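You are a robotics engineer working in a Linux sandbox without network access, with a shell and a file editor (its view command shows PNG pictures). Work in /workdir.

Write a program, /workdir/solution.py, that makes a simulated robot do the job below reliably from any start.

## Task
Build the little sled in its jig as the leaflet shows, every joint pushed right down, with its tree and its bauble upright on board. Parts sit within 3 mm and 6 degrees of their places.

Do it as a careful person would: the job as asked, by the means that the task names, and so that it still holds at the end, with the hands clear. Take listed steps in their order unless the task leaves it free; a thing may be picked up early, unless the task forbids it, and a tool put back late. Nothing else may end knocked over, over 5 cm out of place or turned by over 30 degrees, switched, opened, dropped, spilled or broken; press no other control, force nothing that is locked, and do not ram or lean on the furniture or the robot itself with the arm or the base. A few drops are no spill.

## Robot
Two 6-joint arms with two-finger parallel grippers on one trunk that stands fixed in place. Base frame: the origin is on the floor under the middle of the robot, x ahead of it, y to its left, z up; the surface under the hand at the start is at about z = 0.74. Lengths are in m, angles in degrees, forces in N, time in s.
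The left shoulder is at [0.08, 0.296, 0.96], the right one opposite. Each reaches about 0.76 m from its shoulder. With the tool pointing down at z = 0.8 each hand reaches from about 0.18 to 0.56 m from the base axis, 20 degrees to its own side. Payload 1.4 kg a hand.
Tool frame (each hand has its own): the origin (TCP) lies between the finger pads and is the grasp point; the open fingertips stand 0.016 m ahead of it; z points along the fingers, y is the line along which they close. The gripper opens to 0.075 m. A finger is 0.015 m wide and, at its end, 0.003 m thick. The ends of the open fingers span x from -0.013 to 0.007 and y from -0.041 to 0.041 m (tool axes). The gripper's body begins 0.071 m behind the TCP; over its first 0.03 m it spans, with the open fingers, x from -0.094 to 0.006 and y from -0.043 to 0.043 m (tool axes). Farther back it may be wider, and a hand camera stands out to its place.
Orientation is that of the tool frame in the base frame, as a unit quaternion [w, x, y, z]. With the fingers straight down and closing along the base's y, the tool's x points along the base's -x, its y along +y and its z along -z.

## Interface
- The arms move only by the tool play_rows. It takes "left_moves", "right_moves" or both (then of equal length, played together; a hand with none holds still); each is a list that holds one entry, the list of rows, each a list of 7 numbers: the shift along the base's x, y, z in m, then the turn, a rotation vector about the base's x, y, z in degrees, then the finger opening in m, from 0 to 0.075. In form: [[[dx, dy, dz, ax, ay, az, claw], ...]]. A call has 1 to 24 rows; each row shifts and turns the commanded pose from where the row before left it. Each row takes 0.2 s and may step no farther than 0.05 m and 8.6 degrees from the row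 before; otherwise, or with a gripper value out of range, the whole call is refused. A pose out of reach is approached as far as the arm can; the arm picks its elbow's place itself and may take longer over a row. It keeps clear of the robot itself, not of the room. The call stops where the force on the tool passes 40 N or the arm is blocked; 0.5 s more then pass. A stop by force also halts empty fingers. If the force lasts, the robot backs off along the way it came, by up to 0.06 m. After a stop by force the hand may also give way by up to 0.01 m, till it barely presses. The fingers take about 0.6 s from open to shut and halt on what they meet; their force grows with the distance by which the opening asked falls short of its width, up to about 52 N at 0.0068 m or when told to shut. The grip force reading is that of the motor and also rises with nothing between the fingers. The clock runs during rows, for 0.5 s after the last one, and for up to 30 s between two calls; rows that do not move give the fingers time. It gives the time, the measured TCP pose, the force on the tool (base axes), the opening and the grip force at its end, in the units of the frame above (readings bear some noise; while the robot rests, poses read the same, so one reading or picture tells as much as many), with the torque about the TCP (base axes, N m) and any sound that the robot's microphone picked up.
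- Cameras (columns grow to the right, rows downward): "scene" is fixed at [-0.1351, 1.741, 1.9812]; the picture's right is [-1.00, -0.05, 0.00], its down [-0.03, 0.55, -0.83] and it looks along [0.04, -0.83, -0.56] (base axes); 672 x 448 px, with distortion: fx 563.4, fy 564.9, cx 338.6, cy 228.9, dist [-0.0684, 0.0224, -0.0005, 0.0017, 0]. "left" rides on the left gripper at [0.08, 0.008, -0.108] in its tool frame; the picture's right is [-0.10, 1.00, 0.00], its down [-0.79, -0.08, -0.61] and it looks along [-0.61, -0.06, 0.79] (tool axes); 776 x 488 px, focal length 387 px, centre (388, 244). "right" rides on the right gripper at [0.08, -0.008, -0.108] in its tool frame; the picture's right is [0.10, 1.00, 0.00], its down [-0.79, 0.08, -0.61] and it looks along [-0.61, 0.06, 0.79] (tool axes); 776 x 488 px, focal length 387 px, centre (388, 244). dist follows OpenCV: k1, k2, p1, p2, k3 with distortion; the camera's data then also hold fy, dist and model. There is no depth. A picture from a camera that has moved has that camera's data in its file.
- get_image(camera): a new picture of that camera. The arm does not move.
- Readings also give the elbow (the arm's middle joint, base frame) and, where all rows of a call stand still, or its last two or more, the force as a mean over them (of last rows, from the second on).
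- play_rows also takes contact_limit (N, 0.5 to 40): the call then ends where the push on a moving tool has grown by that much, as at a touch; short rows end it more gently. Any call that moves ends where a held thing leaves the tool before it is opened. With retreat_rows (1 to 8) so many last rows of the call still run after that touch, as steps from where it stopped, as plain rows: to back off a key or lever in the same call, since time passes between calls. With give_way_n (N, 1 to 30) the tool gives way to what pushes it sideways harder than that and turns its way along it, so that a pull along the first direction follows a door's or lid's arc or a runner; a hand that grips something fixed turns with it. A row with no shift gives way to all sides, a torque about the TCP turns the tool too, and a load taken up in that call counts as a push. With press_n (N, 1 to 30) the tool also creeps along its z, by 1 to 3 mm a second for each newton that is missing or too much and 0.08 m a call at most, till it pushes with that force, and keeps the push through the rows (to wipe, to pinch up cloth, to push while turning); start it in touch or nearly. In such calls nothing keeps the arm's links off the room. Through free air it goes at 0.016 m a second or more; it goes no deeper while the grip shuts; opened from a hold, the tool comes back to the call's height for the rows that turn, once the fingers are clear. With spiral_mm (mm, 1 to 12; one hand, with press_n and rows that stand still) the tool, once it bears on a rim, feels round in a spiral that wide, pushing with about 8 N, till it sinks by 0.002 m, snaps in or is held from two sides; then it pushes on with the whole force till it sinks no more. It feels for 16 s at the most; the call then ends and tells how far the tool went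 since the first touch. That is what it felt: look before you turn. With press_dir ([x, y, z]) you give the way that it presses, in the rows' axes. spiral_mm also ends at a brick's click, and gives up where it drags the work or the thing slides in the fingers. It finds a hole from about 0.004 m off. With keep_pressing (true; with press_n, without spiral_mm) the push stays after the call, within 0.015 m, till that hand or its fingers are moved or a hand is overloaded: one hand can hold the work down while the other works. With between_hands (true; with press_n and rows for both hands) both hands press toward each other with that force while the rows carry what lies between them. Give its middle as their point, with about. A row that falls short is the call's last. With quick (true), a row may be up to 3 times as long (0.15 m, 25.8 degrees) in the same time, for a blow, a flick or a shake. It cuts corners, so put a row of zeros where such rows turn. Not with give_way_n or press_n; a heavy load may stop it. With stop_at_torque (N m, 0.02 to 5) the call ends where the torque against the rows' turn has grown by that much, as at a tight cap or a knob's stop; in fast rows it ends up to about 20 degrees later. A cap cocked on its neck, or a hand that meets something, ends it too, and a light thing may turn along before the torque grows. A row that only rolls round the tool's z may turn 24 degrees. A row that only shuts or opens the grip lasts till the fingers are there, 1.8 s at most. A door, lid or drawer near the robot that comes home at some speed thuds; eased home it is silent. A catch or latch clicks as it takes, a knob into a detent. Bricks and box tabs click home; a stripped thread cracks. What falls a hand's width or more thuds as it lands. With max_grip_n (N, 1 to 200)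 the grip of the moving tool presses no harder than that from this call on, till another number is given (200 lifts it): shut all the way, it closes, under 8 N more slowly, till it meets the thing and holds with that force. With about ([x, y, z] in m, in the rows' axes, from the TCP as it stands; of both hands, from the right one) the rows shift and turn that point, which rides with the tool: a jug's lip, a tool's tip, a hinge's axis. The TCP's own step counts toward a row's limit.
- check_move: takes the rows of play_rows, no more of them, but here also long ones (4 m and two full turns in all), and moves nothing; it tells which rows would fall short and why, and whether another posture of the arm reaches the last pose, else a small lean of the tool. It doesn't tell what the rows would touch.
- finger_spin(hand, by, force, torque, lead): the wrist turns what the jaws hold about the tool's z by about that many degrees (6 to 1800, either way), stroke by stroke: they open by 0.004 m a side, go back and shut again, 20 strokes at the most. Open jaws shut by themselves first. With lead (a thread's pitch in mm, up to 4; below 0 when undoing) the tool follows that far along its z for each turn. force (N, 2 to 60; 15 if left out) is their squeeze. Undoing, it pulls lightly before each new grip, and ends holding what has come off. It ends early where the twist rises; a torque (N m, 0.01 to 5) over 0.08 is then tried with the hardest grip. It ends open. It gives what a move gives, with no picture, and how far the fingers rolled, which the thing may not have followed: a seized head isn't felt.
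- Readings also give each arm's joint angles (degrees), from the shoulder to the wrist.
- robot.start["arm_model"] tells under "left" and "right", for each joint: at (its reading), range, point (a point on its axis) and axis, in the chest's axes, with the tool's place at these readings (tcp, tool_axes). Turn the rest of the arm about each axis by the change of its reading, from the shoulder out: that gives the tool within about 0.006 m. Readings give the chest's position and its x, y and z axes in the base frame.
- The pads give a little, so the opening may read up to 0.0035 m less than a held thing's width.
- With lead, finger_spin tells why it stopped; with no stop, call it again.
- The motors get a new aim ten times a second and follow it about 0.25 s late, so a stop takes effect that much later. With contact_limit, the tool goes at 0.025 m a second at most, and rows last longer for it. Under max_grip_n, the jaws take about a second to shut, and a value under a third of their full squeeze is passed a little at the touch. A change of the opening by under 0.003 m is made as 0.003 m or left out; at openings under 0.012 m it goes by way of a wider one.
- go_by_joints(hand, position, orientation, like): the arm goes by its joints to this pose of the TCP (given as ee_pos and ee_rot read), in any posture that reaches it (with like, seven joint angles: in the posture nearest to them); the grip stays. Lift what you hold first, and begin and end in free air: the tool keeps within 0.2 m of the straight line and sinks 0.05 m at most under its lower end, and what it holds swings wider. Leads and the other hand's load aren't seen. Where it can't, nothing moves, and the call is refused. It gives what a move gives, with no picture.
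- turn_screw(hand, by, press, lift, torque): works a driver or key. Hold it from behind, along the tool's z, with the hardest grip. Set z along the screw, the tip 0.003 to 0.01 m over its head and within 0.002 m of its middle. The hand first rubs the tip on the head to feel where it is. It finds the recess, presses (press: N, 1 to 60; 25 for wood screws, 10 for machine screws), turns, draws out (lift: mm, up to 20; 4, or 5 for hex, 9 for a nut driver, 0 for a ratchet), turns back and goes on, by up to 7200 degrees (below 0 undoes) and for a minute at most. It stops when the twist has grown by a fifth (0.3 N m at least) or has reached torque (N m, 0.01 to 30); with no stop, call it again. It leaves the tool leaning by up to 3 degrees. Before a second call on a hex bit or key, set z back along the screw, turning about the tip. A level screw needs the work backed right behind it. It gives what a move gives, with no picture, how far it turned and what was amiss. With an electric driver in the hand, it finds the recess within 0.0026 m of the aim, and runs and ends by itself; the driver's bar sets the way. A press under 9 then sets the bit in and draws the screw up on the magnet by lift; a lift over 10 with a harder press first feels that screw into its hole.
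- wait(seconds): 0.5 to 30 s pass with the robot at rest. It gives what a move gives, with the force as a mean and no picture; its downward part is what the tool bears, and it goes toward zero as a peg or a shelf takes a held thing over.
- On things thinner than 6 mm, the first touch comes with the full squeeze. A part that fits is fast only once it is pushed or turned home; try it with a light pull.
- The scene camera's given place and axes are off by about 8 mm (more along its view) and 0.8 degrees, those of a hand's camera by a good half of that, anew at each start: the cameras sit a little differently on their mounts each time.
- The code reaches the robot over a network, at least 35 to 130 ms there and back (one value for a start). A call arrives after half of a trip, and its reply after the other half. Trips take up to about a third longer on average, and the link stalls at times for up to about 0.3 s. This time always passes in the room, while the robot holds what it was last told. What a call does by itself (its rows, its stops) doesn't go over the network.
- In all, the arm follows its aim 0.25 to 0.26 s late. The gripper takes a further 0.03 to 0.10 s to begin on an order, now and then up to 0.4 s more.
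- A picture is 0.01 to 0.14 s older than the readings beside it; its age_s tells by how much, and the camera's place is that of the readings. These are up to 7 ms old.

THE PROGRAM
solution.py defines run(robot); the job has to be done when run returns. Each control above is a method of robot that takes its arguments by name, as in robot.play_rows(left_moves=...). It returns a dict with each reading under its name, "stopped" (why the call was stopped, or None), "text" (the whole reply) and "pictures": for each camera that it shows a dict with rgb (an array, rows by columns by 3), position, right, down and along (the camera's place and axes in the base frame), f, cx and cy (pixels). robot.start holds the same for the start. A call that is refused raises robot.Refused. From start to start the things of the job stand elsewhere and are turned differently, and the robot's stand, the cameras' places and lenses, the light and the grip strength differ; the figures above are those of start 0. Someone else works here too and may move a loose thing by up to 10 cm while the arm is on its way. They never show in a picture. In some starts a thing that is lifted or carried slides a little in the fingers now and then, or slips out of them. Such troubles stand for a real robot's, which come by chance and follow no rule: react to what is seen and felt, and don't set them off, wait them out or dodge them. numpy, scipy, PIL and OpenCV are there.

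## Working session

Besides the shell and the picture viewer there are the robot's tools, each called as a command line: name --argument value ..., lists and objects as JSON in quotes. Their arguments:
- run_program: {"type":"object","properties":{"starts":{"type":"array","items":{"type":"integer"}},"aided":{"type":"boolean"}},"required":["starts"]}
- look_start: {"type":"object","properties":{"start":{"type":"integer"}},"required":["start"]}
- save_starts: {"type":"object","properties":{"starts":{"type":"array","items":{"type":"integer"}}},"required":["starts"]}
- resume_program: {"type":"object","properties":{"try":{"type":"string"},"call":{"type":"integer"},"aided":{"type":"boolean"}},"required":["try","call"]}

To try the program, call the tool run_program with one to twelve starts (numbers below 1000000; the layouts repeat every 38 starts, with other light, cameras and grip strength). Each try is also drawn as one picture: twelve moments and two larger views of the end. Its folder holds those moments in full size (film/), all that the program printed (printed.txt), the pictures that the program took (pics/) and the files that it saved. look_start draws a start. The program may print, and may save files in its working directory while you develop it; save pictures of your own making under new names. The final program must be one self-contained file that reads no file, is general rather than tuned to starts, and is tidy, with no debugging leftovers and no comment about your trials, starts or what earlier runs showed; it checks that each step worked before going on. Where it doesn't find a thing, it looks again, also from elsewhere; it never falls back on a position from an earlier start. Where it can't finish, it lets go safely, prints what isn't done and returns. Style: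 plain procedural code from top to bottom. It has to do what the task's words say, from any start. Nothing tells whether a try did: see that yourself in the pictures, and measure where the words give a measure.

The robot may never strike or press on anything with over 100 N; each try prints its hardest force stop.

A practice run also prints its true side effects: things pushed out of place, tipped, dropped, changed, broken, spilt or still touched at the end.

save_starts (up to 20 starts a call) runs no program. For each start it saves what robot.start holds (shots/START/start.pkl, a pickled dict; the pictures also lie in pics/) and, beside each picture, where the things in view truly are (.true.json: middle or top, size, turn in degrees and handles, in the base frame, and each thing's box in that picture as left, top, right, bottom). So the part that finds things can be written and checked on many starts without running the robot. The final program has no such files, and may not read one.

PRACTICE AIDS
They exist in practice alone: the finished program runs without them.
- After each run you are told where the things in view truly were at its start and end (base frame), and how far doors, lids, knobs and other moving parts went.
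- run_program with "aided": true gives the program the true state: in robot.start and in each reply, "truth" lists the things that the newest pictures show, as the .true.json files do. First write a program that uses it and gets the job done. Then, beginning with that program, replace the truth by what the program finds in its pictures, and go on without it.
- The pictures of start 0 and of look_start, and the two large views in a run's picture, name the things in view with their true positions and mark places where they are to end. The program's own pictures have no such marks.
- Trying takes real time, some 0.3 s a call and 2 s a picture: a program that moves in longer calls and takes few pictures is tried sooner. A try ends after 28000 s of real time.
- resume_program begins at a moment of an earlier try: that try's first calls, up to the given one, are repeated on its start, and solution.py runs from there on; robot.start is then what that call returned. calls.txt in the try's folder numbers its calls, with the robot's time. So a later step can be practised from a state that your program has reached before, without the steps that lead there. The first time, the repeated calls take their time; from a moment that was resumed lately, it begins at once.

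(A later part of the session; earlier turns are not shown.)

```bash
cd /workdir; ls; wc -l src/*.py; cat /tmp/ed1.py; cat build.py; cat final.py
```

```text
build.py
dev
exp
final.py
final_v1.py
pics
runs
shots
solution.py
src
src_v10
src_v11
src_v12
src_v13
src_v14
src_v15
src_v16
src_v17
src_v18
src_v19
src_v8
src_v9
start0
tab.py
tab2.py
   312 src/p1_shapes.py
   258 src/p2_vision.py
   247 src/p3_arms.py
   165 src/p4_routes.py
   206 src/p5_grasps.py
   296 src/p6_find.py
   169 src/p7_survey.py
   505 src/p8_hands.py
   240 src/p9_job.py
  2398 total
exec(open('/workdir/dev/ed.py').read())
P1,P3,P4,P5,P6,P8,P9=('/workdir/src/'+n for n in('p1_shapes.py','p3_arms.py','p4_routes.py','p5_grasps.py','p6_find.py','p8_hands.py','p9_job.py'))
def rep(f,a,b):
    s=open(f).read(); assert s.count(a)==1,(f,a,s.count(a)); open(f,'w').write(s.replace(a,b))
def fn(f,name,src):
    import re
    s=open(f).read(); m=re.search(r'^def %s\(.*?(?=^\S|\Z)'%name,s,re.S|re.M); assert m,name
    tail='\n\n\n' if m.end()<len(s) else '\n'
    open(f,'w').write(s[:m.start()]+src.strip('\n')+tail+s[m.end():])
import sys,glob
parts=sorted(glob.glob('/workdir/src/p*.py'))
s=''.join(open(p).read() if i==0 else '\n'+open(p).read() for i,p in enumerate(parts))
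for extra in sys.argv[1:]: s+='\n'+open(extra).read()
open('/workdir/solution.py','w').write(s)
compile(s,'solution.py','exec'); print(len(s.splitlines()),'lines')

import dis,builtins,types
code=compile(s,'solution.py','exec'); used=set(); made=set(dir(builtins))
def walk(c,top):
    for i in dis.get_instructions(c):
        if i.opname in('LOAD_GLOBAL','LOAD_NAME'): used.add(i.argval)
        if i.opname in('STORE_NAME','STORE_GLOBAL'): made.add(i.argval)
    for k in c.co_consts:
        if isinstance(k,types.CodeType): walk(k,False)
walk(code,True)
print('undefined:',sorted(used-made)); print('unused:',sorted(made-used-set(dir(builtins))) if len(sys.argv)==1 else '')
"""Writes the clean solution.py from src/."""
import glob, re, ast, dis, builtins, types
parts = sorted(glob.glob('/workdir/src/p*.py'))
s = ''.join(open(p).read() if i == 0 else '\n' + open(p).read() for i, p in enumerate(parts))
lines = [l for l in s.split('\n') if not re.match(r'\s*(if [^:]*: )?(note|keep|note_truth)\(', l)]
s = '\n'.join(lines)
for a, b in [('        share = observe(hands, point, {name: IN_HAND / (2 + i)})[name]', '        observe(hands, point, {name: IN_HAND / (2 + i)})'),
             ('        if number < len(STATE["built"]): continue\n', ''), (' if not STATE["built"] else ():', ':'),
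             ('place, tag=(), pushing=None', 'place, pushing=None'), ('    result = observe(hands, joint_of', '    observe(hands, joint_of'),
             (', ("feel", np.r_[side, force]))', ')'), (', ("drive", loads[-1], len(loads)))', ')'), (', ("poke", np.r_[side, force]), hand)', ', hand)')]:
    assert s.count(a) == 1, a
    s = s.replace(a, b)
assert not re.search(r'\b(note|mm|snap|keep)\(|truth', s)
open('/workdir/solution.py', 'w').write(s)
code = compile(s, 'solution.py', 'exec'); used = set(); made = set(dir(builtins))
def walk(c):
    for i in dis.get_instructions(c):
        if i.opname in ('LOAD_GLOBAL', 'LOAD_NAME'): used.add(i.argval)
        if i.opname in ('STORE_NAME', 'STORE_GLOBAL'): made.add(i.argval)
    for k in c.co_consts:
        if isinstance(k, types.CodeType): walk(k)
walk(code)
print(len(s.splitlines()), 'lines; undefined:', sorted(used - made), 'unused:', sorted(made - used - set(dir(builtins))))
for f in ast.walk(ast.parse(s)):
    if isinstance(f, ast.FunctionDef):
        st = {n.id for n in ast.walk(f) if isinstance(n, ast.Name) and isinstance(n.ctx, ast.Store)} | {a.arg for a in f.args.args}
        ld = {n.id for n in ast.walk(f) if isinstance(n, ast.Name) and isinstance(n.ctx, ast.Load)}
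        if st - ld - {'_'}: print('unused local in', f.name, st - ld - {'_'})
for i, l in enumerate(s.split('\n')):
    if len(l) > 120: print(i + 1, len(l), l.strip()[:60])
```

```bash
cd /workdir; cat src/p7_survey.py
```

```text
# ---------------------------------------------------------------- taking stock

PARTS = {"runner": 2, "bearer": 2, "wide slat": 1, "narrow slat": 2, "backrest": 1, "tow bar": 1,
         "tree": 1, "bauble": 1}
FIXED = spread(0, 0)


def grip_by_jig(view):
    """The grip's pose relative to the jig, from one view and an arm that is not calibrated yet; or None."""
    poses = poses_to_try("jig", [study(view)], table_grid(0.012), 6)
    guesses = [T @ flip for T in best_poses("jig", poses, [view], 7 * MM, 4, spread(8, 4, 12, 2))
               for flip in (at(), at(-6, yaw=180)) if (T @ flip)[0, 0] > 0]
    quality, T = best_of(*[judge("jig", "jig", T, [view], spread(30, 6), WIDE) for T in guesses])
    if quality < 0.8:
        return None
    add_thing("jig", "jig", T, FIXED)
    fit([view], ["jig"], WIDE)
    del THINGS["jig"]
    return inv(T) @ view["T"]


def calibrate(sightings):
    """Places the robot relative to the jig, and finds the arms' biases, from views with the grips' poses."""
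    size = PASSING.start

    def misses(x):
        STATE["base"] = inv(pose((x[0], x[1], TABLE), turn(z=x[2])))
        for i, hand in enumerate(HANDS):
            ARMS[hand]["bias"] = np.r_[x[3 + i * size:][:size], np.zeros(6)] * BIAS_SD
        errors = [twist_of(inv(true_pose(view["hand"], view["joints"], ARMS[view["hand"]]["bias"])) @ T)
                  / spread(1.5, 0.4) for view, T in sightings]
        return np.concatenate([x[3:], *errors])

    view, T = sightings[0]
    jig = inv(STATE["base"]) @ view["T"] @ inv(T)
    guess = np.r_[jig[:2, 3], heading(jig[:, 0]), np.zeros(2 * size)]
    misses(least_squares(misses, guess, x_scale="jac", max_nfev=15).x)
    add_thing("jig", "jig", at(), FIXED)


def learn_from(views, names):
    """Goes through the views in their order and learns the arms' biases anew from the named things."""
    for hand, arm in ARMS.items():
        arm["covariance"], last = np.diag(BIAS_SD ** 2), arm["joints"]
        mine = [view for view in views if view["hand"] == hand]
        for view in sorted(mine, key=lambda v: -len(edges_in_sight(v, "jig", {"jig": at()}, {})[0])):
            forget(hand, last, view["joints"])
            last, result = view["joints"], fit([expect(view)], names, WIDE)
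            count = sum(n for _, n in result.values())
            if count > 80 and sum(share * n for share, n in result.values()) > 0.7 * count:
                learn(view)
            else:
                expect(view)
        forget(hand, last, arm["joints"])
        arm["T"] = true_pose(hand, arm["joints"], arm["bias"])


def names_of(kind):
    return [kind if PARTS.get(kind, 1) == 1 else f"{kind} {i + 1}" for i in range(PARTS.get(kind, 1))]


def seats_of(kind):
    seats = [THINGS[holder]["T"] @ seat for holder, seat in SEATS.get(kind, ()) if holder in THINGS]
    return np.array(seats).reshape(-1, 4, 4)


def guess_on_table(name, kind, views, spots):
    """Looks for a thing in its holder's seats, then on the table at the spots."""
    guess = guess_among(name, kind, views, seats_of(kind))
    if guess[0] * GOOD.get(kind, 0.65) > 0.78:
        return guess
    if kind not in ("bauble", "wide slat", "narrow slat") or "slat rest" not in THINGS:
        spots = spots[support_under(spots) == 0]
    return best_of(guess, guess_among(name, kind, views, poses_to_try(kind, views, spots, 12 if kind == "tree" else 6)))


def guess_askew(name, kind, views, spots):
    """Looks for a part that has come to lie on other things or leans on them."""
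    poses = np.concatenate([poses_to_try(kind, views, spots[::2] + UP * height, 12)
                            for height in (0.008, 0.017, 0.035, 0.065)])
    return guess_among(name, kind, views, poses, 5 * MM, 6, spread(5, 6, 6, 12), spread(5, 6))


def take_stock(views):
    """Enters what the views show: first the big things, which sharpen the arms' calibration, then the small ones,
    and in the end a fair guess at whatever is still missing."""
    behind_jig = product(range(110, 290, 8), range(-120, 121, 8), range(-15, 16, 2))
    poses = np.array([at(x, y, 0, yaw) for x, y, yaw in behind_jig])
    enter("leaflet", "leaflet", guess_among("leaflet", "leaflet", views, poses, 5 * MM, 3, spread(5, 1.5, 0, 0)), FAIR)
    for view in views:
        view.pop("colours", None)
    wide, close = table_spots(views, 0.008, 0.12), table_spots(views, 0.005, 0.05)
    big = ("rack", "ornament rack", "wide slat", "narrow slat", "slat rest", "runner", "backrest", "bearer")
    small = ("tow bar", "bauble", "tree")
    for kinds, least in ((big, 1), (small, 1), (big + small, FAIR)):
        for kind in kinds:
            for name in [name for name in names_of(kind) if name not in THINGS]:
                spots = wide if kind in ("rack", "wide slat", "narrow slat") else close
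                enter(name, kind, guess_on_table(name, kind, views, spots), least)
        if kinds is big:
            names = [name for name in THINGS if name != "leaflet"]
            fit(views, names)
            for name in names[1:]:
                THINGS[name]["sd"] = spread(1, 0.5, 0.3, 0.2)
            learn_from(views, names)


def tour(hand, farther):
    """Views of the table from the hand's side, the second time from farther back and out."""
    side, views = 1 if hand == "left" else -1, []
    for x, y, z, yaw, pitch in ((0.31, 0.38, 0.24, -15, -5), (0.4, 0.38, 0.25, -25, 5), (0.47, 0.33, 0.24, 0, 22),
                                (0.45, 0.1, 0.24, -10, 22), (0.38, 0.11, 0.25, 0, 5), (0.31, 0.12, 0.24, 0, -6)):
        T = pose((x, y * side, TABLE + z), turn(z=yaw * side) @ turn(y=-pitch) @ DOWNWARD)
        T = shifted(T, (-0.02, 0.08 * side, 0)) @ pose(R=turn(z=20 * side) @ turn(y=-8)) if farther else T
        swing_through(hand, [posture_for(hand, STATE["base"] @ T)])
        views.append(look(hand))
    swing_through(hand, [posture_for(hand, parking_pose(hand))])
    return views


def survey():
    """Looks over the table with both hands, calibrates them on the jig and enters what is there.
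    Returns whether the jig was found."""
    views = [look(hand) for hand in HANDS]
    for hand in HANDS:
        play(hand, [], claw=CLAW_ROOM, rest=1)
        swing_through(hand, [posture_for(hand, parking_pose(hand))])
    for farther in (False, True):
        for hand in HANDS:
            views += tour(hand, farther)
            fit_camera_mount(hand, [view for view in views if view["hand"] == hand][::2])
        sightings = [(view, grip_by_jig(expect(view))) for view in views]
        sightings = [(view, T) for view, T in sightings if T is not None]
        note("sightings", [view["hand"][0] for view, _ in sightings])
        if len(sightings) > (not farther):
            calibrate(sightings)
            learn_from(views, ["jig"])
            take_stock(views)
            STATE.update(views=views, covered=covered_ground(views))
            return True
    return False


def things_room(points, names):
    points = points + UP * 3 * MM
    return np.min([distance_to(THINGS[name]["shape"], THINGS[name]["T"], points, 0.15) for name in names], 0)


def covered_ground(views):
    """The points of the table's plane that neither look bare nor lie at a known thing, as a search tree."""
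    points = table_grid(0.01, (0.15, -0.8), (0.8, 0.7))
    return cKDTree(points[(bare_share(views, points) < 0.5) & (things_room(points, THINGS) > 0.012)])


def table_room(points, names):
    """How far points of the table are from the named things, from unknown ones and from its edges."""
    return np.minimum(things_room(points, names), STATE["covered"].query(points, 3)[0][:, 2])


def free_spots(others, radius):
    """A few places on the table, well apart and if possible with so much room: for both hands and for each."""
    spots, chosen = table_grid(0.01, (0.24, -0.6), (0.62, 0.5)), []
    room = table_room(spots, others)
    for y in (0, 0.3, -0.3) * 2:
        free = (room > 0.4 * radius) & (cdist(spots, [UP, *chosen]).min(1) > 0.08)
        worth = np.minimum(room / radius, 1) - 3 * norm(spots - apply(STATE["base"], (0.33 + 0.3 * abs(y), y, TABLE)))
        chosen += [spots[free][worth[free].argmax()]] if free.any() else []
    return chosen
```

```bash
cd /workdir; cat src/p1_shapes.py
```

```text
"""Builds the little sled in its jig, in the order of the leaflet.

The hand cameras do all the measuring: the edges of known shapes are fitted to their pictures,
which places the hands, the loose parts and the part in the fingers relative to the jig.
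World frame: the origin is on the table under the sled's deck, x to the sled's rear, z up.
Lengths are in metres (shapes are drawn in millimetres), angles in degrees.
"""
import re
from itertools import islice, product

import cv2
import numpy as np
from scipy.linalg import block_diag
from scipy.optimize import least_squares
from scipy.spatial import cKDTree
from scipy.spatial.distance import cdist
from scipy.spatial.transform import Rotation

MM = 0.001
UP = np.array([0.0, 0.0, 1.0])


# ---------------------------------------------------------------- poses

def turn(x=0.0, y=0.0, z=0.0):
    """Rotation matrix for a rotation vector in degrees."""
    return Rotation.from_rotvec([x, y, z], degrees=True).as_matrix()


def turn_of(R):
    return Rotation.from_matrix(R).as_rotvec(degrees=True)


def pose(p=(0, 0, 0), R=np.eye(3)):
    T = np.eye(4)
    T[:3, :3], T[:3, 3] = R, p
    return T


def at(x=0.0, y=0.0, z=0.0, yaw=0.0):
    """Level pose from millimetres and degrees."""
    return pose(np.array([x, y, z]) * MM, turn(z=yaw))


def inv(T):
    return np.linalg.inv(T)


def apply(T, points):
    return np.asarray(points) @ T[:3, :3].T + T[:3, 3]


def twist(v):
    """Pose for a small shift (m) and turn (degrees)."""
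    return pose(v[:3], turn(*v[3:]))


def twist_of(T):
    return np.r_[T[:3, 3], turn_of(T[:3, :3])]


def shifted(T, shift):
    return pose(T[:3, 3] + shift, T[:3, :3])


def gap(A, B):
    """Shift and turn, in the outer axes, that take pose A to pose B."""
    return np.r_[B[:3, 3] - A[:3, 3], turn_of(B[:3, :3] @ A[:3, :3].T)]


def norm(v):
    return np.linalg.norm(v, axis=-1)


def unit(v):
    return v / (norm(v)[..., None] + 1e-12)


def heading(v):
    return np.degrees(np.arctan2(v[1], v[0]))


def spread(shift, angle, lift=None, tilt=None):
    """Standard deviations of a pose, from millimetres and degrees."""
    lift, tilt = shift if lift is None else lift, angle if tilt is None else tilt
    return np.array([shift * MM, shift * MM, lift * MM, tilt, tilt, angle]) + 1e-7


# ---------------------------------------------------------------- shapes
# A shape holds points on its edges, each with the edge's direction, the normals and finishes of
# its two faces and its kind, and a list of solids for occlusion and clearance.

BOARD, BOARD_SIDE, PLY, BURNT, RED, YARN, GOLD, BLACK, PAPER = range(9)
TONE = np.array([0.7, 0.4, 0.55, 0.25, 0.55, 0.55, 0.55, 0.2, 0.9])
RIDGE, GROOVE, SMOOTH = range(3)
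AXES = {"z": np.eye(3), "y": turn(x=90), "x": np.array([[0.0, 0, 1], [1, 0, 0], [0, 1, 0]])}
CELLS_PER_MM = 4


def arc(x, y, radius, start, end, count, radius_y=None):
    a = np.radians(np.linspace(start, end, count))
    return list(zip(x + radius * np.cos(a), y + (radius_y or radius) * np.sin(a)))


def disc(x, y, radius):
    return arc(x, y, radius, 0, 345, 24)


def rectangle(x, y, length, width, radius=0):
    corners = ((1, 1, 0), (-1, 1, 90), (-1, -1, 180), (1, -1, 270))
    return [point for sx, sy, a in corners
            for point in arc(x + sx * (length / 2 - radius), y + sy * (width / 2 - radius), radius, a, a + 90,
                             5 if radius else 1)]


def edge_rows(start, end, normal_a, normal_b, kind, finish_a, finish_b, step=2.0):
    start, end = np.array(start, float), np.array(end, float)
    count = int(norm(end - start) / step + 0.7)
    return [[*(start + (i + 0.5) / count * (end - start)), *unit(end - start), *normal_a, *normal_b,
             kind, finish_a, finish_b] for i in range(count)]


def make_shape(rows, solids=(), axis="z"):
    rows, A = np.array(rows).reshape(-1, 15), AXES[axis]
    return {"point": rows[:, :3] @ A.T * MM, "along": rows[:, 3:6] @ A.T, "a": rows[:, 6:9] @ A.T,
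            "b": rows[:, 9:12] @ A.T, "kind": rows[:, 12].astype(int), "finish": rows[:, 13:].astype(int),
            "solids": list(solids)}


def solid(rings, low, high, axis="z"):
    """An extruded outline with holes, as a map of the signed distance to that outline."""
    rings = [np.array(ring, float) for ring in rings]
    corner, far = rings[0].min(0) - 1, rings[0].max(0) + 1
    mask = np.zeros(((far - corner)[::-1] * CELLS_PER_MM + 2).astype(int), np.uint8)
    cv2.fillPoly(mask, [np.round((ring - corner) * CELLS_PER_MM * 16).astype(np.int32) for ring in rings], 1, shift=4)
    depth = cv2.distanceTransform(1 - mask, cv2.DIST_L2, 5) - cv2.distanceTransform(mask, cv2.DIST_L2, 5)
    return {"T": pose(R=AXES[axis]), "low": np.r_[corner, low] * MM, "high": np.r_[far, high] * MM,
            "depth": depth * (MM / CELLS_PER_MM)}


def prism(outline, low, high, axis, face, side, holes=(), ends=(0, 1), walls=True, filled=True):
    rows = []
    for index, ring in enumerate([outline, *holes]):
        P = np.array(ring, float)
        if (cv2.contourArea(P.astype(np.float32), True) > 0) == (index > 0):
            P = P[::-1]
        Q = np.roll(P, -1, 0)
        along = np.c_[unit(Q - P), np.zeros(len(P))]
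        out = np.cross(along, UP)
        for i in range(len(P)):
            for end in ends:
                z = (low, high)[end]
                rows += edge_rows([*P[i], z], [*Q[i], z], UP * (2 * end - 1), out[i], RIDGE, face, side)
            if walls:
                kind = SMOOTH if along[i] @ along[i - 1] > 0.85 else RIDGE if out[i - 1] @ along[i] < 0 else GROOVE
                rows += edge_rows([*P[i], low], [*P[i], high], out[i - 1], out[i], kind, side, side)
    return make_shape(rows, [solid([outline, *holes], low, high, axis)] if filled else [], axis)


def cone(low, high, radius_low, radius_high, finish, ends=(0, 1), slices=1):
    rows, ring = [], np.c_[arc(0, 0, 1, 0, 350, 36), np.zeros(36)]
    out = unit(unit(ring + np.roll(ring, -1, 0)) + UP * (radius_low - radius_high) / (high - low))
    rims = ring * radius_low + UP * low, ring * radius_high + UP * high
    for i in range(36):
        rows += edge_rows(rims[0][i], rims[1][i], out[i - 1], out[i], SMOOTH, finish, finish)
        for end in ends:
            rows += edge_rows(rims[end][i], rims[end][(i + 1) % 36], UP * (2 * end - 1), out[i], RIDGE, finish, finish,
                              step=1.5)
    z = np.linspace(low, high, slices + 1)
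    radii = np.interp((z[1:] + z[:-1]) / 2, (low, high), (radius_low, radius_high))
    return make_shape(rows, [solid([disc(0, 0, r)], z[i], z[i + 1]) for i, r in enumerate(radii)])


def joined(*shapes):
    shape = {key: np.concatenate([s[key] for s in shapes]) for key in shapes[0] if key != "solids"}
    return {**shape, "solids": [body for s in shapes for body in s["solids"]]}


def board(outline, height, holes=()):
    return joined(prism(outline, 0, height, "z", BOARD, BOARD_SIDE, holes, ends=(1,), walls=False),
                  prism(outline, 0, height, "z", BOARD_SIDE, PLY, ends=(0,), walls=False, filled=False))


def notch(middle, mouth, bottom):
    lip = mouth + 2.1 * np.sign(bottom - mouth)
    return [(middle + 6.2, mouth), (middle + 4.15, lip), (middle + 4.15, bottom),
            (middle - 4.15, bottom), (middle - 4.15, lip), (middle - 6.2, mouth)]


POST, BACK_POST, FORK, GAUGE, PEG = 52.5, 89.5, -115.5, 40.0, 42.0
TREE_HOLE, BAUBLE_HOLE, BALL = -28.0, 20.0, 22.5
FEET = [(55, 0), *notch(GAUGE, 0, 10), *notch(-GAUGE, 0, 10), (-55, 0)]


def runner_shape():
    outline = [(BACK_POST + 12.6, 0)]
    for x in (BACK_POST, POST, -POST):
        outline += [(x + 12.6, 12), (x + 12.6, 50), *notch(x, 50, 40), (x - 12.6, 50), (x - 16, 12)]
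    outline += arc(-65.5, 56, 44, -99, -166.5, 8)[:-1] + arc(FORK, 56, 12.5, -55, 70, 8)
    outline += [(FORK + 4.25, 52), (FORK - 4.25, 52)] + arc(FORK, 56, 12.5, 110, 245, 8)
    return prism(outline + arc(-65.5, 56, 56, -168, -90, 11)[1:], -4, 4, "y", PLY, BURNT)


def bearer_shape():
    pegs = [joined(prism(rectangle(0, y, 8, 8), 22, 29.5, "z", PLY, PLY, ends=()),
                   prism(rectangle(0, y, 5.5, 5.5), 29.5, 32, "z", PLY, PLY, ends=(1,), walls=False))
            for y in (-PEG, 0, PEG)]
    return joined(prism(FEET + [(-55, 22), (55, 22)], -4, 4, "x", PLY, BURNT), *pegs)


def slat_shape(width, finish, holes=()):
    holes = [rectangle(-POST, 0, 8.3, 8.3), rectangle(POST, 0, 8.3, 8.3), *holes]
    return prism(rectangle(0, 0, 155, width, 4.4), 0, 6, "z", finish, BURNT, holes)


def tow_bar_shape():
    ends = [joined(prism(disc(0, 0, 3.9), *sorted((s * 34, s * 46)), "y", PLY, PLY, ends=()),
                   prism(rectangle(0, 0, 15.8, 15.8), *sorted((s * 46, s * 58)), "y", RED, RED)) for s in (-1, 1)]
    return joined(prism(disc(0, 0, 6.6), -33.7, 33.7, "y", RED, RED), *ends)


def bauble_shape():
    """The origin is the middle of the ball. Its outline depends on the view and is added later; the rim
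    mirrors the room, so the ball looks a little smaller than it is."""
    shape = cone(21.5, 30, 6.3, 6.3, GOLD, ends=(1,))
    for z in np.arange(-BALL, BALL, 5):
        shape["solids"].append(solid([disc(0, 0, np.sqrt(BALL ** 2 - (z + 2.5) ** 2) - 0.8)], z, z + 5))
    shape["solids"].append(solid([disc(0, 0, 1.5)], 30, 41))
    return {**shape, "ball": 0.965 * BALL * MM}


def jig_shape():
    slots = [rectangle(3.8, y, 197.2, 8.2) for y in (-GAUGE, GAUGE)]
    arrow = [(-86, 0), (-66, -17.5), (-66, -6), (-50, -6), (-50, 6), (-66, 6), (-66, 17.5)]
    return joined(board(rectangle(-3, 0, 246.1, 136.2, 5), 16, slots),
                  prism(arrow, 16, 16.1, "z", BURNT, BOARD, ends=(1,), walls=False, filled=False))


def rack_shape():
    slots = [rectangle(x, 42, 9.4, 111.8) for x in (65, -15, -85)] + [rectangle(6.5, y, 197.5, 9.4) for y in (-85, -40)]
    return board(rectangle(0, 0, 241, 211, 5), 11, slots)


def slat_rest_shape():
    rails = [prism(rectangle(x, 0, 8, 170), 4, 13, "z", BOARD, BOARD_SIDE, ends=(1,)) for x in (-39, 39)]
    return joined(board(rectangle(0, 0, 130, 170), 4), *rails)


def leaflet_shape():
    """The leaflet leans back on its stand; the origin is the middle of its foot."""
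    corners, face = [(0, -210, 4), (0, 210, 4), (150, 210, 265), (150, -210, 265)], unit(np.array([-261.0, 0, 150]))
    rows = [row for a, b in zip(corners, corners[1:] + corners[:1])
            for row in edge_rows(a, b, face, unit(np.cross(np.subtract(b, a), face)), RIDGE, PAPER, PAPER, 8)]
    return make_shape(rows, [solid([[(-2, 0), (150, 265), (190, 0)]], -210, 210, "y")])


def make_shapes():
    return {
        "leaflet": leaflet_shape(),
        "jig": jig_shape(), "rack": rack_shape(), "slat rest": slat_rest_shape(),
        "ornament rack": board(rectangle(0, 0, 58, 138, 4), 16, [disc(0, 38, 12), disc(0, -40, 4)]),
        "runner": runner_shape(), "bearer": bearer_shape(),
        "wide slat": slat_shape(32, PLY, [disc(TREE_HOLE, 0, 3.2), disc(BAUBLE_HOLE, 0, 10.3)]),
        "narrow slat": slat_shape(20, RED),
        "backrest": prism(FEET + arc(0, 49.6, 55, 180, 0, 25, 30.4), -4, 4, "x", RED, BURNT),
        "tow bar": tow_bar_shape(),
        "tree": joined(cone(0, 10, 3, 3, PLY, ends=(0,)), cone(10, 22, 10.5, 10.5, BURNT, ends=(0,)),
                       cone(22, 75, 14, 3.2, YARN, slices=6)),
        "bauble": bauble_shape(),
    }


def depth_at(body, xy):
    cell = ((xy - body["low"][:2]) * (CELLS_PER_MM / MM) + 0.5).astype(int)
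    rows, columns = body["depth"].shape
    return body["depth"][cell[..., 1].clip(0, rows - 1), cell[..., 0].clip(0, columns - 1)]


def bounds_of(shape):
    corners = np.array([body["T"][:3, :3] @ body[end] for body in shape["solids"] for end in ("low", "high")])
    return corners.min(0), corners.max(0)


def distance_to(shape, T, points, limit=0.04):
    """Signed distance from points to a shape at pose T, up to a limit."""
    result, local = np.full(len(points), limit), apply(inv(T), points)
    low, high = bounds_of(shape)
    near = np.flatnonzero(((local > low - limit) & (local < high + limit)).all(1))
    for body in shape["solids"] if len(near) else ():
        P = local[near] @ body["T"][:3, :3]
        beyond = np.maximum(body["low"] - P, P - body["high"])
        flat, outside = depth_at(body, P[:, :2]), norm(beyond[:, :2].clip(0))
        d = np.c_[np.where(outside > 0, np.hypot(flat, outside), flat), beyond[:, 2]]
        result[near] = np.minimum(result[near], norm(d.clip(0)) + d.max(1).clip(None, 0))
    return result


def hidden_by(shape, T, points):
    """Which points (camera frame) lie behind or inside a shape at pose T."""
    hidden, steps = np.zeros(len(points), bool), (np.arange(20) + 0.5) / 20
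    for body in shape["solids"]:
        M = inv(T @ body["T"])
        eye, ray = M[:3, 3], points @ M[:3, :3].T + 1e-12
        t0, t1 = (body["low"] + 0.15 * MM - eye) / ray, (body["high"] - 0.15 * MM - eye) / ray
        enter, leave = np.minimum(t0, t1).max(1).clip(0), np.maximum(t0, t1).min(1).clip(None, 0.998)
        k = np.flatnonzero((enter < leave) & ~hidden)
        if not len(k):
            continue
        t = enter[k, None] + (leave - enter)[k, None] * steps
        hidden[k] = (depth_at(body, eye[:2] + t[..., None] * ray[k, None, :2]) < -0.4 * MM).any(1)
    return hidden
```

```bash
cd /workdir; cat src/p6_find.py
```

```text
# ---------------------------------------------------------------- finding things
# Many poses of a shape are scored against the colours and the edges of several views at once; the
# best ones are fitted and then judged by how well their edges and colours match.

WOODEN, REDDISH, BLUISH, WHITE, GOLDEN, BARE = range(6)
COLOUR_OF = np.array([WOODEN, WOODEN, WOODEN, WOODEN, REDDISH, WHITE, GOLDEN, BARE, WHITE])
HOLDERS = {"jig": 16, "rack": 11, "slat rest": 13, "ornament rack": 16}
GOOD = {"leaflet": 0.45, "rack": 0.5, "slat rest": 0.45, "bauble": 0.4, "tree": 0.47, "bearer": 0.7,
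        "tow bar": 0.55, "backrest": 0.55}
SEATS = {
    "runner": [("rack", at(2.4, -40, 4)), ("rack", at(2.4, -85, 4))],
    "bearer": [("rack", at(-15, 42, 4)), ("rack", at(-85, 42, 4))],
    "backrest": [("rack", at(65, 42, 4))],
    "slat rest": [("wide slat", at(0, 0, -13))],
    "narrow slat": [("wide slat", at(0, -60)), ("wide slat", at(0, 60))],
    "tree": [("ornament rack", at(0, -40, 6))],
    "bauble": [("ornament rack", at(0, 38, 35)), ("wide slat", at(BAUBLE_HOLE, 0, 26))],
}
FAIR, CAP_REACH = 0.72, np.arange(23, 28) * MM


def ramp(x, low, high):
    return np.clip((x - low) / (high - low), 0, 1)


def sample(view, points):
    """Rows and columns of points (camera frame) in a picture, and which of them are in sight."""
    uv = pixels(view, points).clip(-1, 2000) + 0.5
    rows, columns = view["free"].shape
    v, u = uv[..., 1].astype(int).clip(0, rows - 1), uv[..., 0].astype(int).clip(0, columns - 1)
    return v, u, (points[..., 2] > 0.05) & (uv > 0).all(-1) & (uv < (columns, rows)).all(-1) & view["free"][v, u]


def table_grid(step, low=(0.2, -0.75), high=(0.8, 0.55)):
    """Points of the table's plane, in the world frame."""
    x, y = np.meshgrid(*[np.arange(a, b, step) for a, b in zip(low, high)])
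    return apply(STATE["base"], np.c_[x.ravel(), y.ravel(), np.full(x.size, TABLE)]) * (1, 1, 0)


def study(view):
    """Adds to a view how much each pixel has of each colour, and its distance from edges of each direction."""
    if "colours" in view:
        return view
    logs, arm = np.log(cv2.GaussianBlur(view["rgb"], (0, 0), 0.8) + np.float32(8)), ARMS[view["hand"]]
    v, u, seen = sample(view, apply(inv(camera_of(view)), table_grid(0.005, (0.25, -0.4), (0.65, 0.45))))
    grey = logs[v[seen], u[seen]]
    grey = grey[(abs(grey[:, 0] - grey[:, 2] + 0.1) < 0.3) & (abs(grey[:, 0] - grey[:, 1]) < 0.2) & (grey[:, 1] > 4)]
    if len(grey) > 200 or "grey" not in arm:
        arm["grey"] = np.median(grey, 0) if len(grey) else np.full(3, 4.8)
    r, g, b = np.moveaxis(logs - arm["grey"], -1, 0)
    red, dull = ramp(r - g, 0.55, 0.8), 1 - ramp(np.maximum(abs(r - b), abs(r - g) * 2), 0.12, 0.25)
    weight = (dull * (abs(g) < 0.3)).astype(np.float32)
    light = g - cv2.blur(g.astype(np.float32) * weight, (91, 91)) / (cv2.blur(weight, (91, 91)) + 0.02)
    view["colours"] = (255 * np.array([
        ramp(r - b, 0.15, 0.35) * ramp(g - b, 0.03, 0.15) * (1 - red), red, ramp(b - r, 0.1, 0.35),
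        ramp(2 * light + r - g, 0.08, 0.3) * (1 - ramp(abs(r - b), 0.3, 0.45)),
        ramp(2 * g - b - r, 0.14, 0.24) * ramp(g - b, 0.28, 0.4) * ramp(r - g, 0.05, 0.1),
        dull * ramp(light, -0.5, -0.3) * (1 - ramp(light, 0.15, 0.3))])).astype(np.uint8)
    if "leaflet" in THINGS:
        outline = apply(inv(camera_of(view)) @ THINGS["leaflet"]["T"], SHAPES["leaflet"]["point"] * 1.04 - X * 6 * MM)
        outline = pixels(view, outline[outline[:, 2] > 0.03]).astype(np.int32)
        if len(outline) > 2:
            cv2.fillConvexPoly(view["colours"][WHITE], cv2.convexHull(outline), 50)
    dx, dy = (cv2.Sobel(view["smooth"] * 400, cv2.CV_32F, *order) for order in ((1, 0), (0, 1)))
    channel = np.argmax(dx ** 2 + dy ** 2, -1)[..., None]
    dx, dy = (np.take_along_axis(d, channel, -1)[..., 0] for d in (dx, dy))
    edge = (cv2.Canny(dx.astype(np.int16), dy.astype(np.int16), 25, 55, L2gradient=True) > 0) & view["free"]
    direction = np.arctan2(dx, -dy) / np.pi * 8
    masks = [(~(edge & (abs((direction - k + 4) % 8 - 4) < 0.85))).astype(np.uint8) for k in range(8)]
    view["edges"] = np.array([cv2.distanceTransform(mask, cv2.DIST_L2, 3).clip(0, 60) * 4 for mask in masks], np.uint8)
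    return view


def colour_spots(shape, count):
    """Points just inside a shape, with their colours."""
    points, colours = shape["point"] - (shape["a"] + shape["b"]) * 1.8 * MM, COLOUR_OF[shape["finish"][:, 0]]
    if PAPER in shape["finish"]:
        low = shape["point"][:, 2] < 0.04
        outside = (shape["point"] + shape["b"] * 8 * MM)[low] - X * 6 * MM
        points = np.r_[(shape["point"] - shape["b"] * 4 * MM)[low], outside]
        colours = np.repeat([WHITE, BARE], low.sum())
    if "ball" in shape:
        points = unit(np.random.default_rng(0).normal(size=(count, 3))) * shape["ball"] * 0.95
        colours = np.full(count, BLUISH)
    k = np.linspace(0, len(points) - 1, count).astype(int)
    return points[k], colours[k]


def carried(T, vectors, shift=1):
    return vectors.astype(np.float32) @ np.swapaxes(T[:, :3, :3], 1, 2) + T[:, None, :3, 3] * shift


def colour_score(shape, poses, views, count):
    points, colours = colour_spots(shape, count)
    total, seen_total = np.zeros(len(poses)), 0.4 * count
    for view in views:
        v, u, seen = sample(view, carried((inv(camera_of(view)) @ poses).astype(np.float32), points))
        total, seen_total = total + (view["colours"][colours, v, u] * seen).sum(1) / 255, seen_total + seen.sum(1)
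    return total / seen_total


def edge_score(shape, poses, views, count, slack):
    k = np.linspace(0, len(shape["point"]) - 1, count).astype(int)
    total, seen_total = np.zeros(len(poses)), 0.25 * count
    for view in views:
        T = (inv(camera_of(view)) @ poses).astype(np.float32)
        if "ball" in shape:
            P, along, _ = ball_outline(shape["ball"], T[:, :3, 3], count)
            v, u, seen = sample(view, P)
        else:
            P, along = carried(T, shape["point"][k]), carried(T, shape["along"][k], 0)
            sees_a, sees_b = ((carried(T, shape[face][k], 0) * P).sum(-1) < 0 for face in "ab")
            v, u, seen = sample(view, P)
            seen &= np.where(shape["kind"][k] == SMOOTH, sees_a ^ sees_b, sees_a | sees_b)
        d = along[..., :2] - P[..., :2] * along[..., 2:] / P[..., 2:].clip(0.01)
        direction = np.round(np.arctan2(d[..., 1], d[..., 0]) / np.pi * 8).astype(int) % 8
        miss = view["edges"][direction, v, u] / (4 * (0.7 + slack * view["f"] / P[..., 2].clip(0.05)))
        total, seen_total = total + (np.exp(-0.5 * miss ** 2) * seen).sum(1), seen_total + seen.sum(1)
    return total / seen_total


def score(shape, poses, views, count, slack):
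    views = [view for view in views if sample(view, apply(inv(camera_of(view)) @ poses[0], shape["point"]))[2].any()
             or sample(view, apply(inv(camera_of(view)), poses[:, :3, 3]))[2].any()]
    parts = [colour_score(shape, some, views, count // 2).clip(0, 0.6) *
             (0.2 + edge_score(shape, some, views, count, slack))
             for some in np.array_split(poses, len(poses) // 4000 + 1)]
    return np.concatenate(parts)


def best_views(views, point, count):
    """The views that show most of the surroundings of a point, from nearest."""
    around = point + np.array(list(product((-0.04, 0, 0.04), (-0.04, 0, 0.04), (0, 0.02))))
    local = [apply(inv(camera_of(view)), around) for view in views]
    worth = [sample(view, P)[2].mean() / max(norm(P).mean(), 0.25) for view, P in zip(views, local)]
    return [views[i] for i in np.argsort(worth)[::-1][:count] if worth[i] > 0]


def bare_share(views, points):
    """How much like bare table each point looks, in the view where it does most."""
    best = np.zeros(len(points))
    for view in views:
        v, u, seen = sample(view, apply(inv(camera_of(view)), points))
        best = np.maximum(best, cv2.blur(study(view)["colours"][BARE], (5, 5))[v, u] * seen / 255)
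    return best


def table_spots(views, step, reach):
    """The points of the table within reach of a stretch that is seen bare, and not behind the leaflet."""
    coarse, spots = table_grid(0.01), table_grid(step)
    if "leaflet" in THINGS:
        behind = lambda P: (apply(inv(THINGS["leaflet"]["T"]), P) * (-1, 1, 0)).T
        coarse, spots = (P[(behind(P)[0] > 0) | (abs(behind(P)[1]) > 0.21)] for P in (coarse, spots))
    bare = coarse[bare_share(views, coarse) > 0.8]
    bare = bare[cKDTree(bare).query_ball_point(bare, 0.021, return_length=True) >= 8]
    return spots[cKDTree(bare).query(spots)[0] < reach]


def support_under(points):
    height = np.zeros(len(points))
    for name, top in HOLDERS.items():
        if name in THINGS:
            local, (low, high) = apply(inv(THINGS[name]["T"]), points), bounds_of(SHAPES[name])
            height[((local > low) & (local < high))[:, :2].all(1)] = top * MM
    return height


def rests_to_try(kind):
    if kind == "bauble":
        return [(BALL, turn()), (BALL + 12.5, turn())]
    if kind in ("wide slat", "narrow slat"):
        return [(0, turn()), (13, turn())]
    return [(height, R) for height, R, _ in RESTS.get(kind, [(0, turn(), 0)])][:2 if kind == "bearer" else None]


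def poses_to_try(kind, views, spots, turn_step):
    """Resting poses over the spots at which the views show the thing's colour."""
    points, colours = colour_spots(SHAPES[kind], 200)
    k = norm(points - points.mean(0)).argmin()
    anchor, poses = points[k] * (kind != "bauble"), []
    masks = [cv2.dilate(view["colours"][colours[k]], np.ones((9, 9))) for view in views]
    for height, R in rests_to_try(kind):
        places = spots + UP * (height * MM + (R @ anchor)[2])
        total, seen_total = 0, 0.3
        for view, mask in zip(views, masks):
            v, u, seen = sample(view, apply(inv(camera_of(view)), places))
            total, seen_total = total + mask[v, u] / 255 * seen, seen_total + seen
        places = places[total / seen_total > 0.5]
        upright = SYMMETRIES.get(kind) is SPINS and R[2, 2] > 0.99
        half = kind in ("narrow slat", "tow bar", "bearer") and R[2, 2] > 0.99
        for yaw in np.arange(0, 180 if half else 360, 360 if upright else turn_step):
            T = np.tile(pose(R=turn(z=yaw) @ R), (len(places), 1, 1))
            T[:, :3, 3] = places - T[:, :3, :3] @ anchor
            poses.append(T)
    return np.concatenate(poses)


def jittered(T, middle, sd, dice, count=250):
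    moves = np.tile(np.eye(4), (count, 1, 1))
    steps = dice.normal(size=(count, 6)) * sd * (np.arange(count) > 0)[:, None]
    moves[:, :3, :3] = Rotation.from_rotvec(steps[:, 3:], degrees=True).as_matrix()
    centre = apply(T, middle)
    moves[:, :3, 3] = steps[:, :3] + centre - moves[:, :3, :3] @ centre
    return moves @ T


def alike(kind, A, B, within):
    """Whether two poses of a shape put it in much the same place."""
    points = SHAPES[kind]["point"][::7]
    return cdist(apply(A, points), apply(B, points)).min(1).max() < within + 3 * MM


def overlapping(kind, poses, count, depth):
    """At which of the poses a thing of this kind would stick in something else."""
    inner = carried(poses, colour_spots(SHAPES[kind], count)[0])
    inside = np.zeros(inner.shape[:2], bool)
    for thing in THINGS.values():
        if not thing["hand"]:
            distance = distance_to(thing["shape"], thing["T"], inner.reshape(-1, 3), 0.005)
            inside |= distance.reshape(inside.shape) < -depth
    return inside.mean(1) > 0.12


def best_poses(kind, poses, views, slack, count, freedom):
    """The best few distinct poses, each polished by trying its neighbours."""
    shape, dice, found = SHAPES[kind], np.random.default_rng(0), []
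    if len(poses) > 3000:
        poses = poses[np.argsort(-score(shape, poses, views, 24, slack * 1.3))[:6000]]
    if len(poses) > 10:
        poses = poses[~overlapping(kind, poses, 16, 0)][:3000]
    for T in poses[np.argsort(-score(shape, poses, views, 120, slack))[:150]] if len(poses) else ():
        if len(found) < count and not any(alike(kind, T, other, 2 * slack) for other in found):
            found.append(T)
    for i, T in enumerate(found):
        near = best_views(views, apply(T, middle_of(kind)), 5)
        for share in (1, 0.6, 0.3, 0.15) if near else ():
            tries = jittered(found[i], middle_of(kind) * (kind != "bauble"), freedom * share, dice)
            found[i] = tries[score(shape, tries, near, 120, slack * share).argmax()]
    return found


def find_cap(views, doubt):
    """Turns the bauble so that its cap lies where the views show gold; it may be off by so many degrees."""
    thing, T, ways = THINGS["bauble"], place_of("bauble"), unit(np.random.default_rng(0).normal(size=(100000, 3)))
    (axis, centre), ways = T[:3, 2:].T, ways[ways[:, 2] > -0.6]
    angles, sd, thing["sd"] = np.degrees(np.arccos((ways @ axis).clip(-1, 1))), thing["sd"], FIXED
    total = -0.5 * (angles / doubt) ** 2
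    for view in views:
        view = {**study(view), "prior": np.diag(spread(1.5, 0) ** 2)}
        fit([view], ["bauble"] * (view["hand"] != thing["hand"]))
        ball, P = (apply(inv(camera_of(view)), points) for points in (centre, centre + ways * CAP_REACH[:, None, None]))
        scale = view["f"] * MM / max(ball[2], 0.1)
        brush = cv2.getStructuringElement(cv2.MORPH_ELLIPSE, (2 * int(3 * scale) + 1,) * 2)
        gold = cv2.morphologyEx(view["colours"][GOLDEN], cv2.MORPH_CLOSE, brush) / np.float32(255)
        v, u, seen = sample(view, P)
        seen &= (((P - ball) * P).sum(-1) < 0) | (norm(np.cross(ball, unit(P))) > BALL * MM)
        likely = 100 * (cv2.GaussianBlur(gold, (0, 0), 5 * scale)[v, u] - 0.1) * seen
        total += (likely - (np.arange(-2, 3)[:, None] * 0.9) ** 2 / 2).max(0)
    best = total.argmax()
    T = pose(centre, turn(*unit(np.cross(axis, ways[best])) * angles[best]) @ T[:3, :3])
    thing.update({"in_hand": inv(ARMS[thing["hand"]]["T"]) @ T} if thing["hand"] else {"T": T}, sd=sd)


def judge(name, kind, T, views, sd, stages=NEAR):
    """Fits one guess and says how good it is, from 0 to 1; the views stay as they were."""
    near = [dict(view) for view in best_views(views, apply(T, middle_of(kind)), 4)]
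    add_thing(name, kind, T, sd)
    share, count = fit(near, [name], FINE if kind == "bauble" else stages)[name] if near else (0, 0)
    if kind == "bauble":
        find_cap(near, 90)
    thing = THINGS.pop(name)
    bad = overlapping(kind, thing["T"][None], 150, -0.5 * MM)[0]
    colour = colour_score(thing["shape"], thing["T"][None], near, 100)[0] if near else 0
    return share * count / (count + 10) * ramp(colour, 0.1, 0.45) * (not bad), thing["T"]


def guess_among(name, kind, views, poses, slack=3 * MM, count=4, freedom=spread(3, 4, 0, 0), sd=spread(4, 4, 1, 1)):
    """The best guess at a thing near the given poses: its merit (over 1 if the pictures bear it out) and its pose."""
    upright = poses[:, 2, 2] > 0.9
    tries = [T for some in (poses[upright], poses[~upright])
             for T in best_poses(kind, some, views, slack, count, freedom)]
    quality, T = best_of(*[judge(name, kind, T, views, sd) for T in tries])
    return quality / GOOD.get(kind, 0.65), T


def best_of(*guesses):
    return max(guesses, key=lambda guess: guess[0], default=(0, None))


def enter(name, kind, guess, least=1.0):
    """Enters a thing if the guess at it has merit enough. Returns whether it has."""
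    note("guess", name, float(guess[0]))
    if guess[0] > least:
        add_thing(name, kind, guess[1], spread(4, 4, 1, 1))
    return guess[0] > least
```

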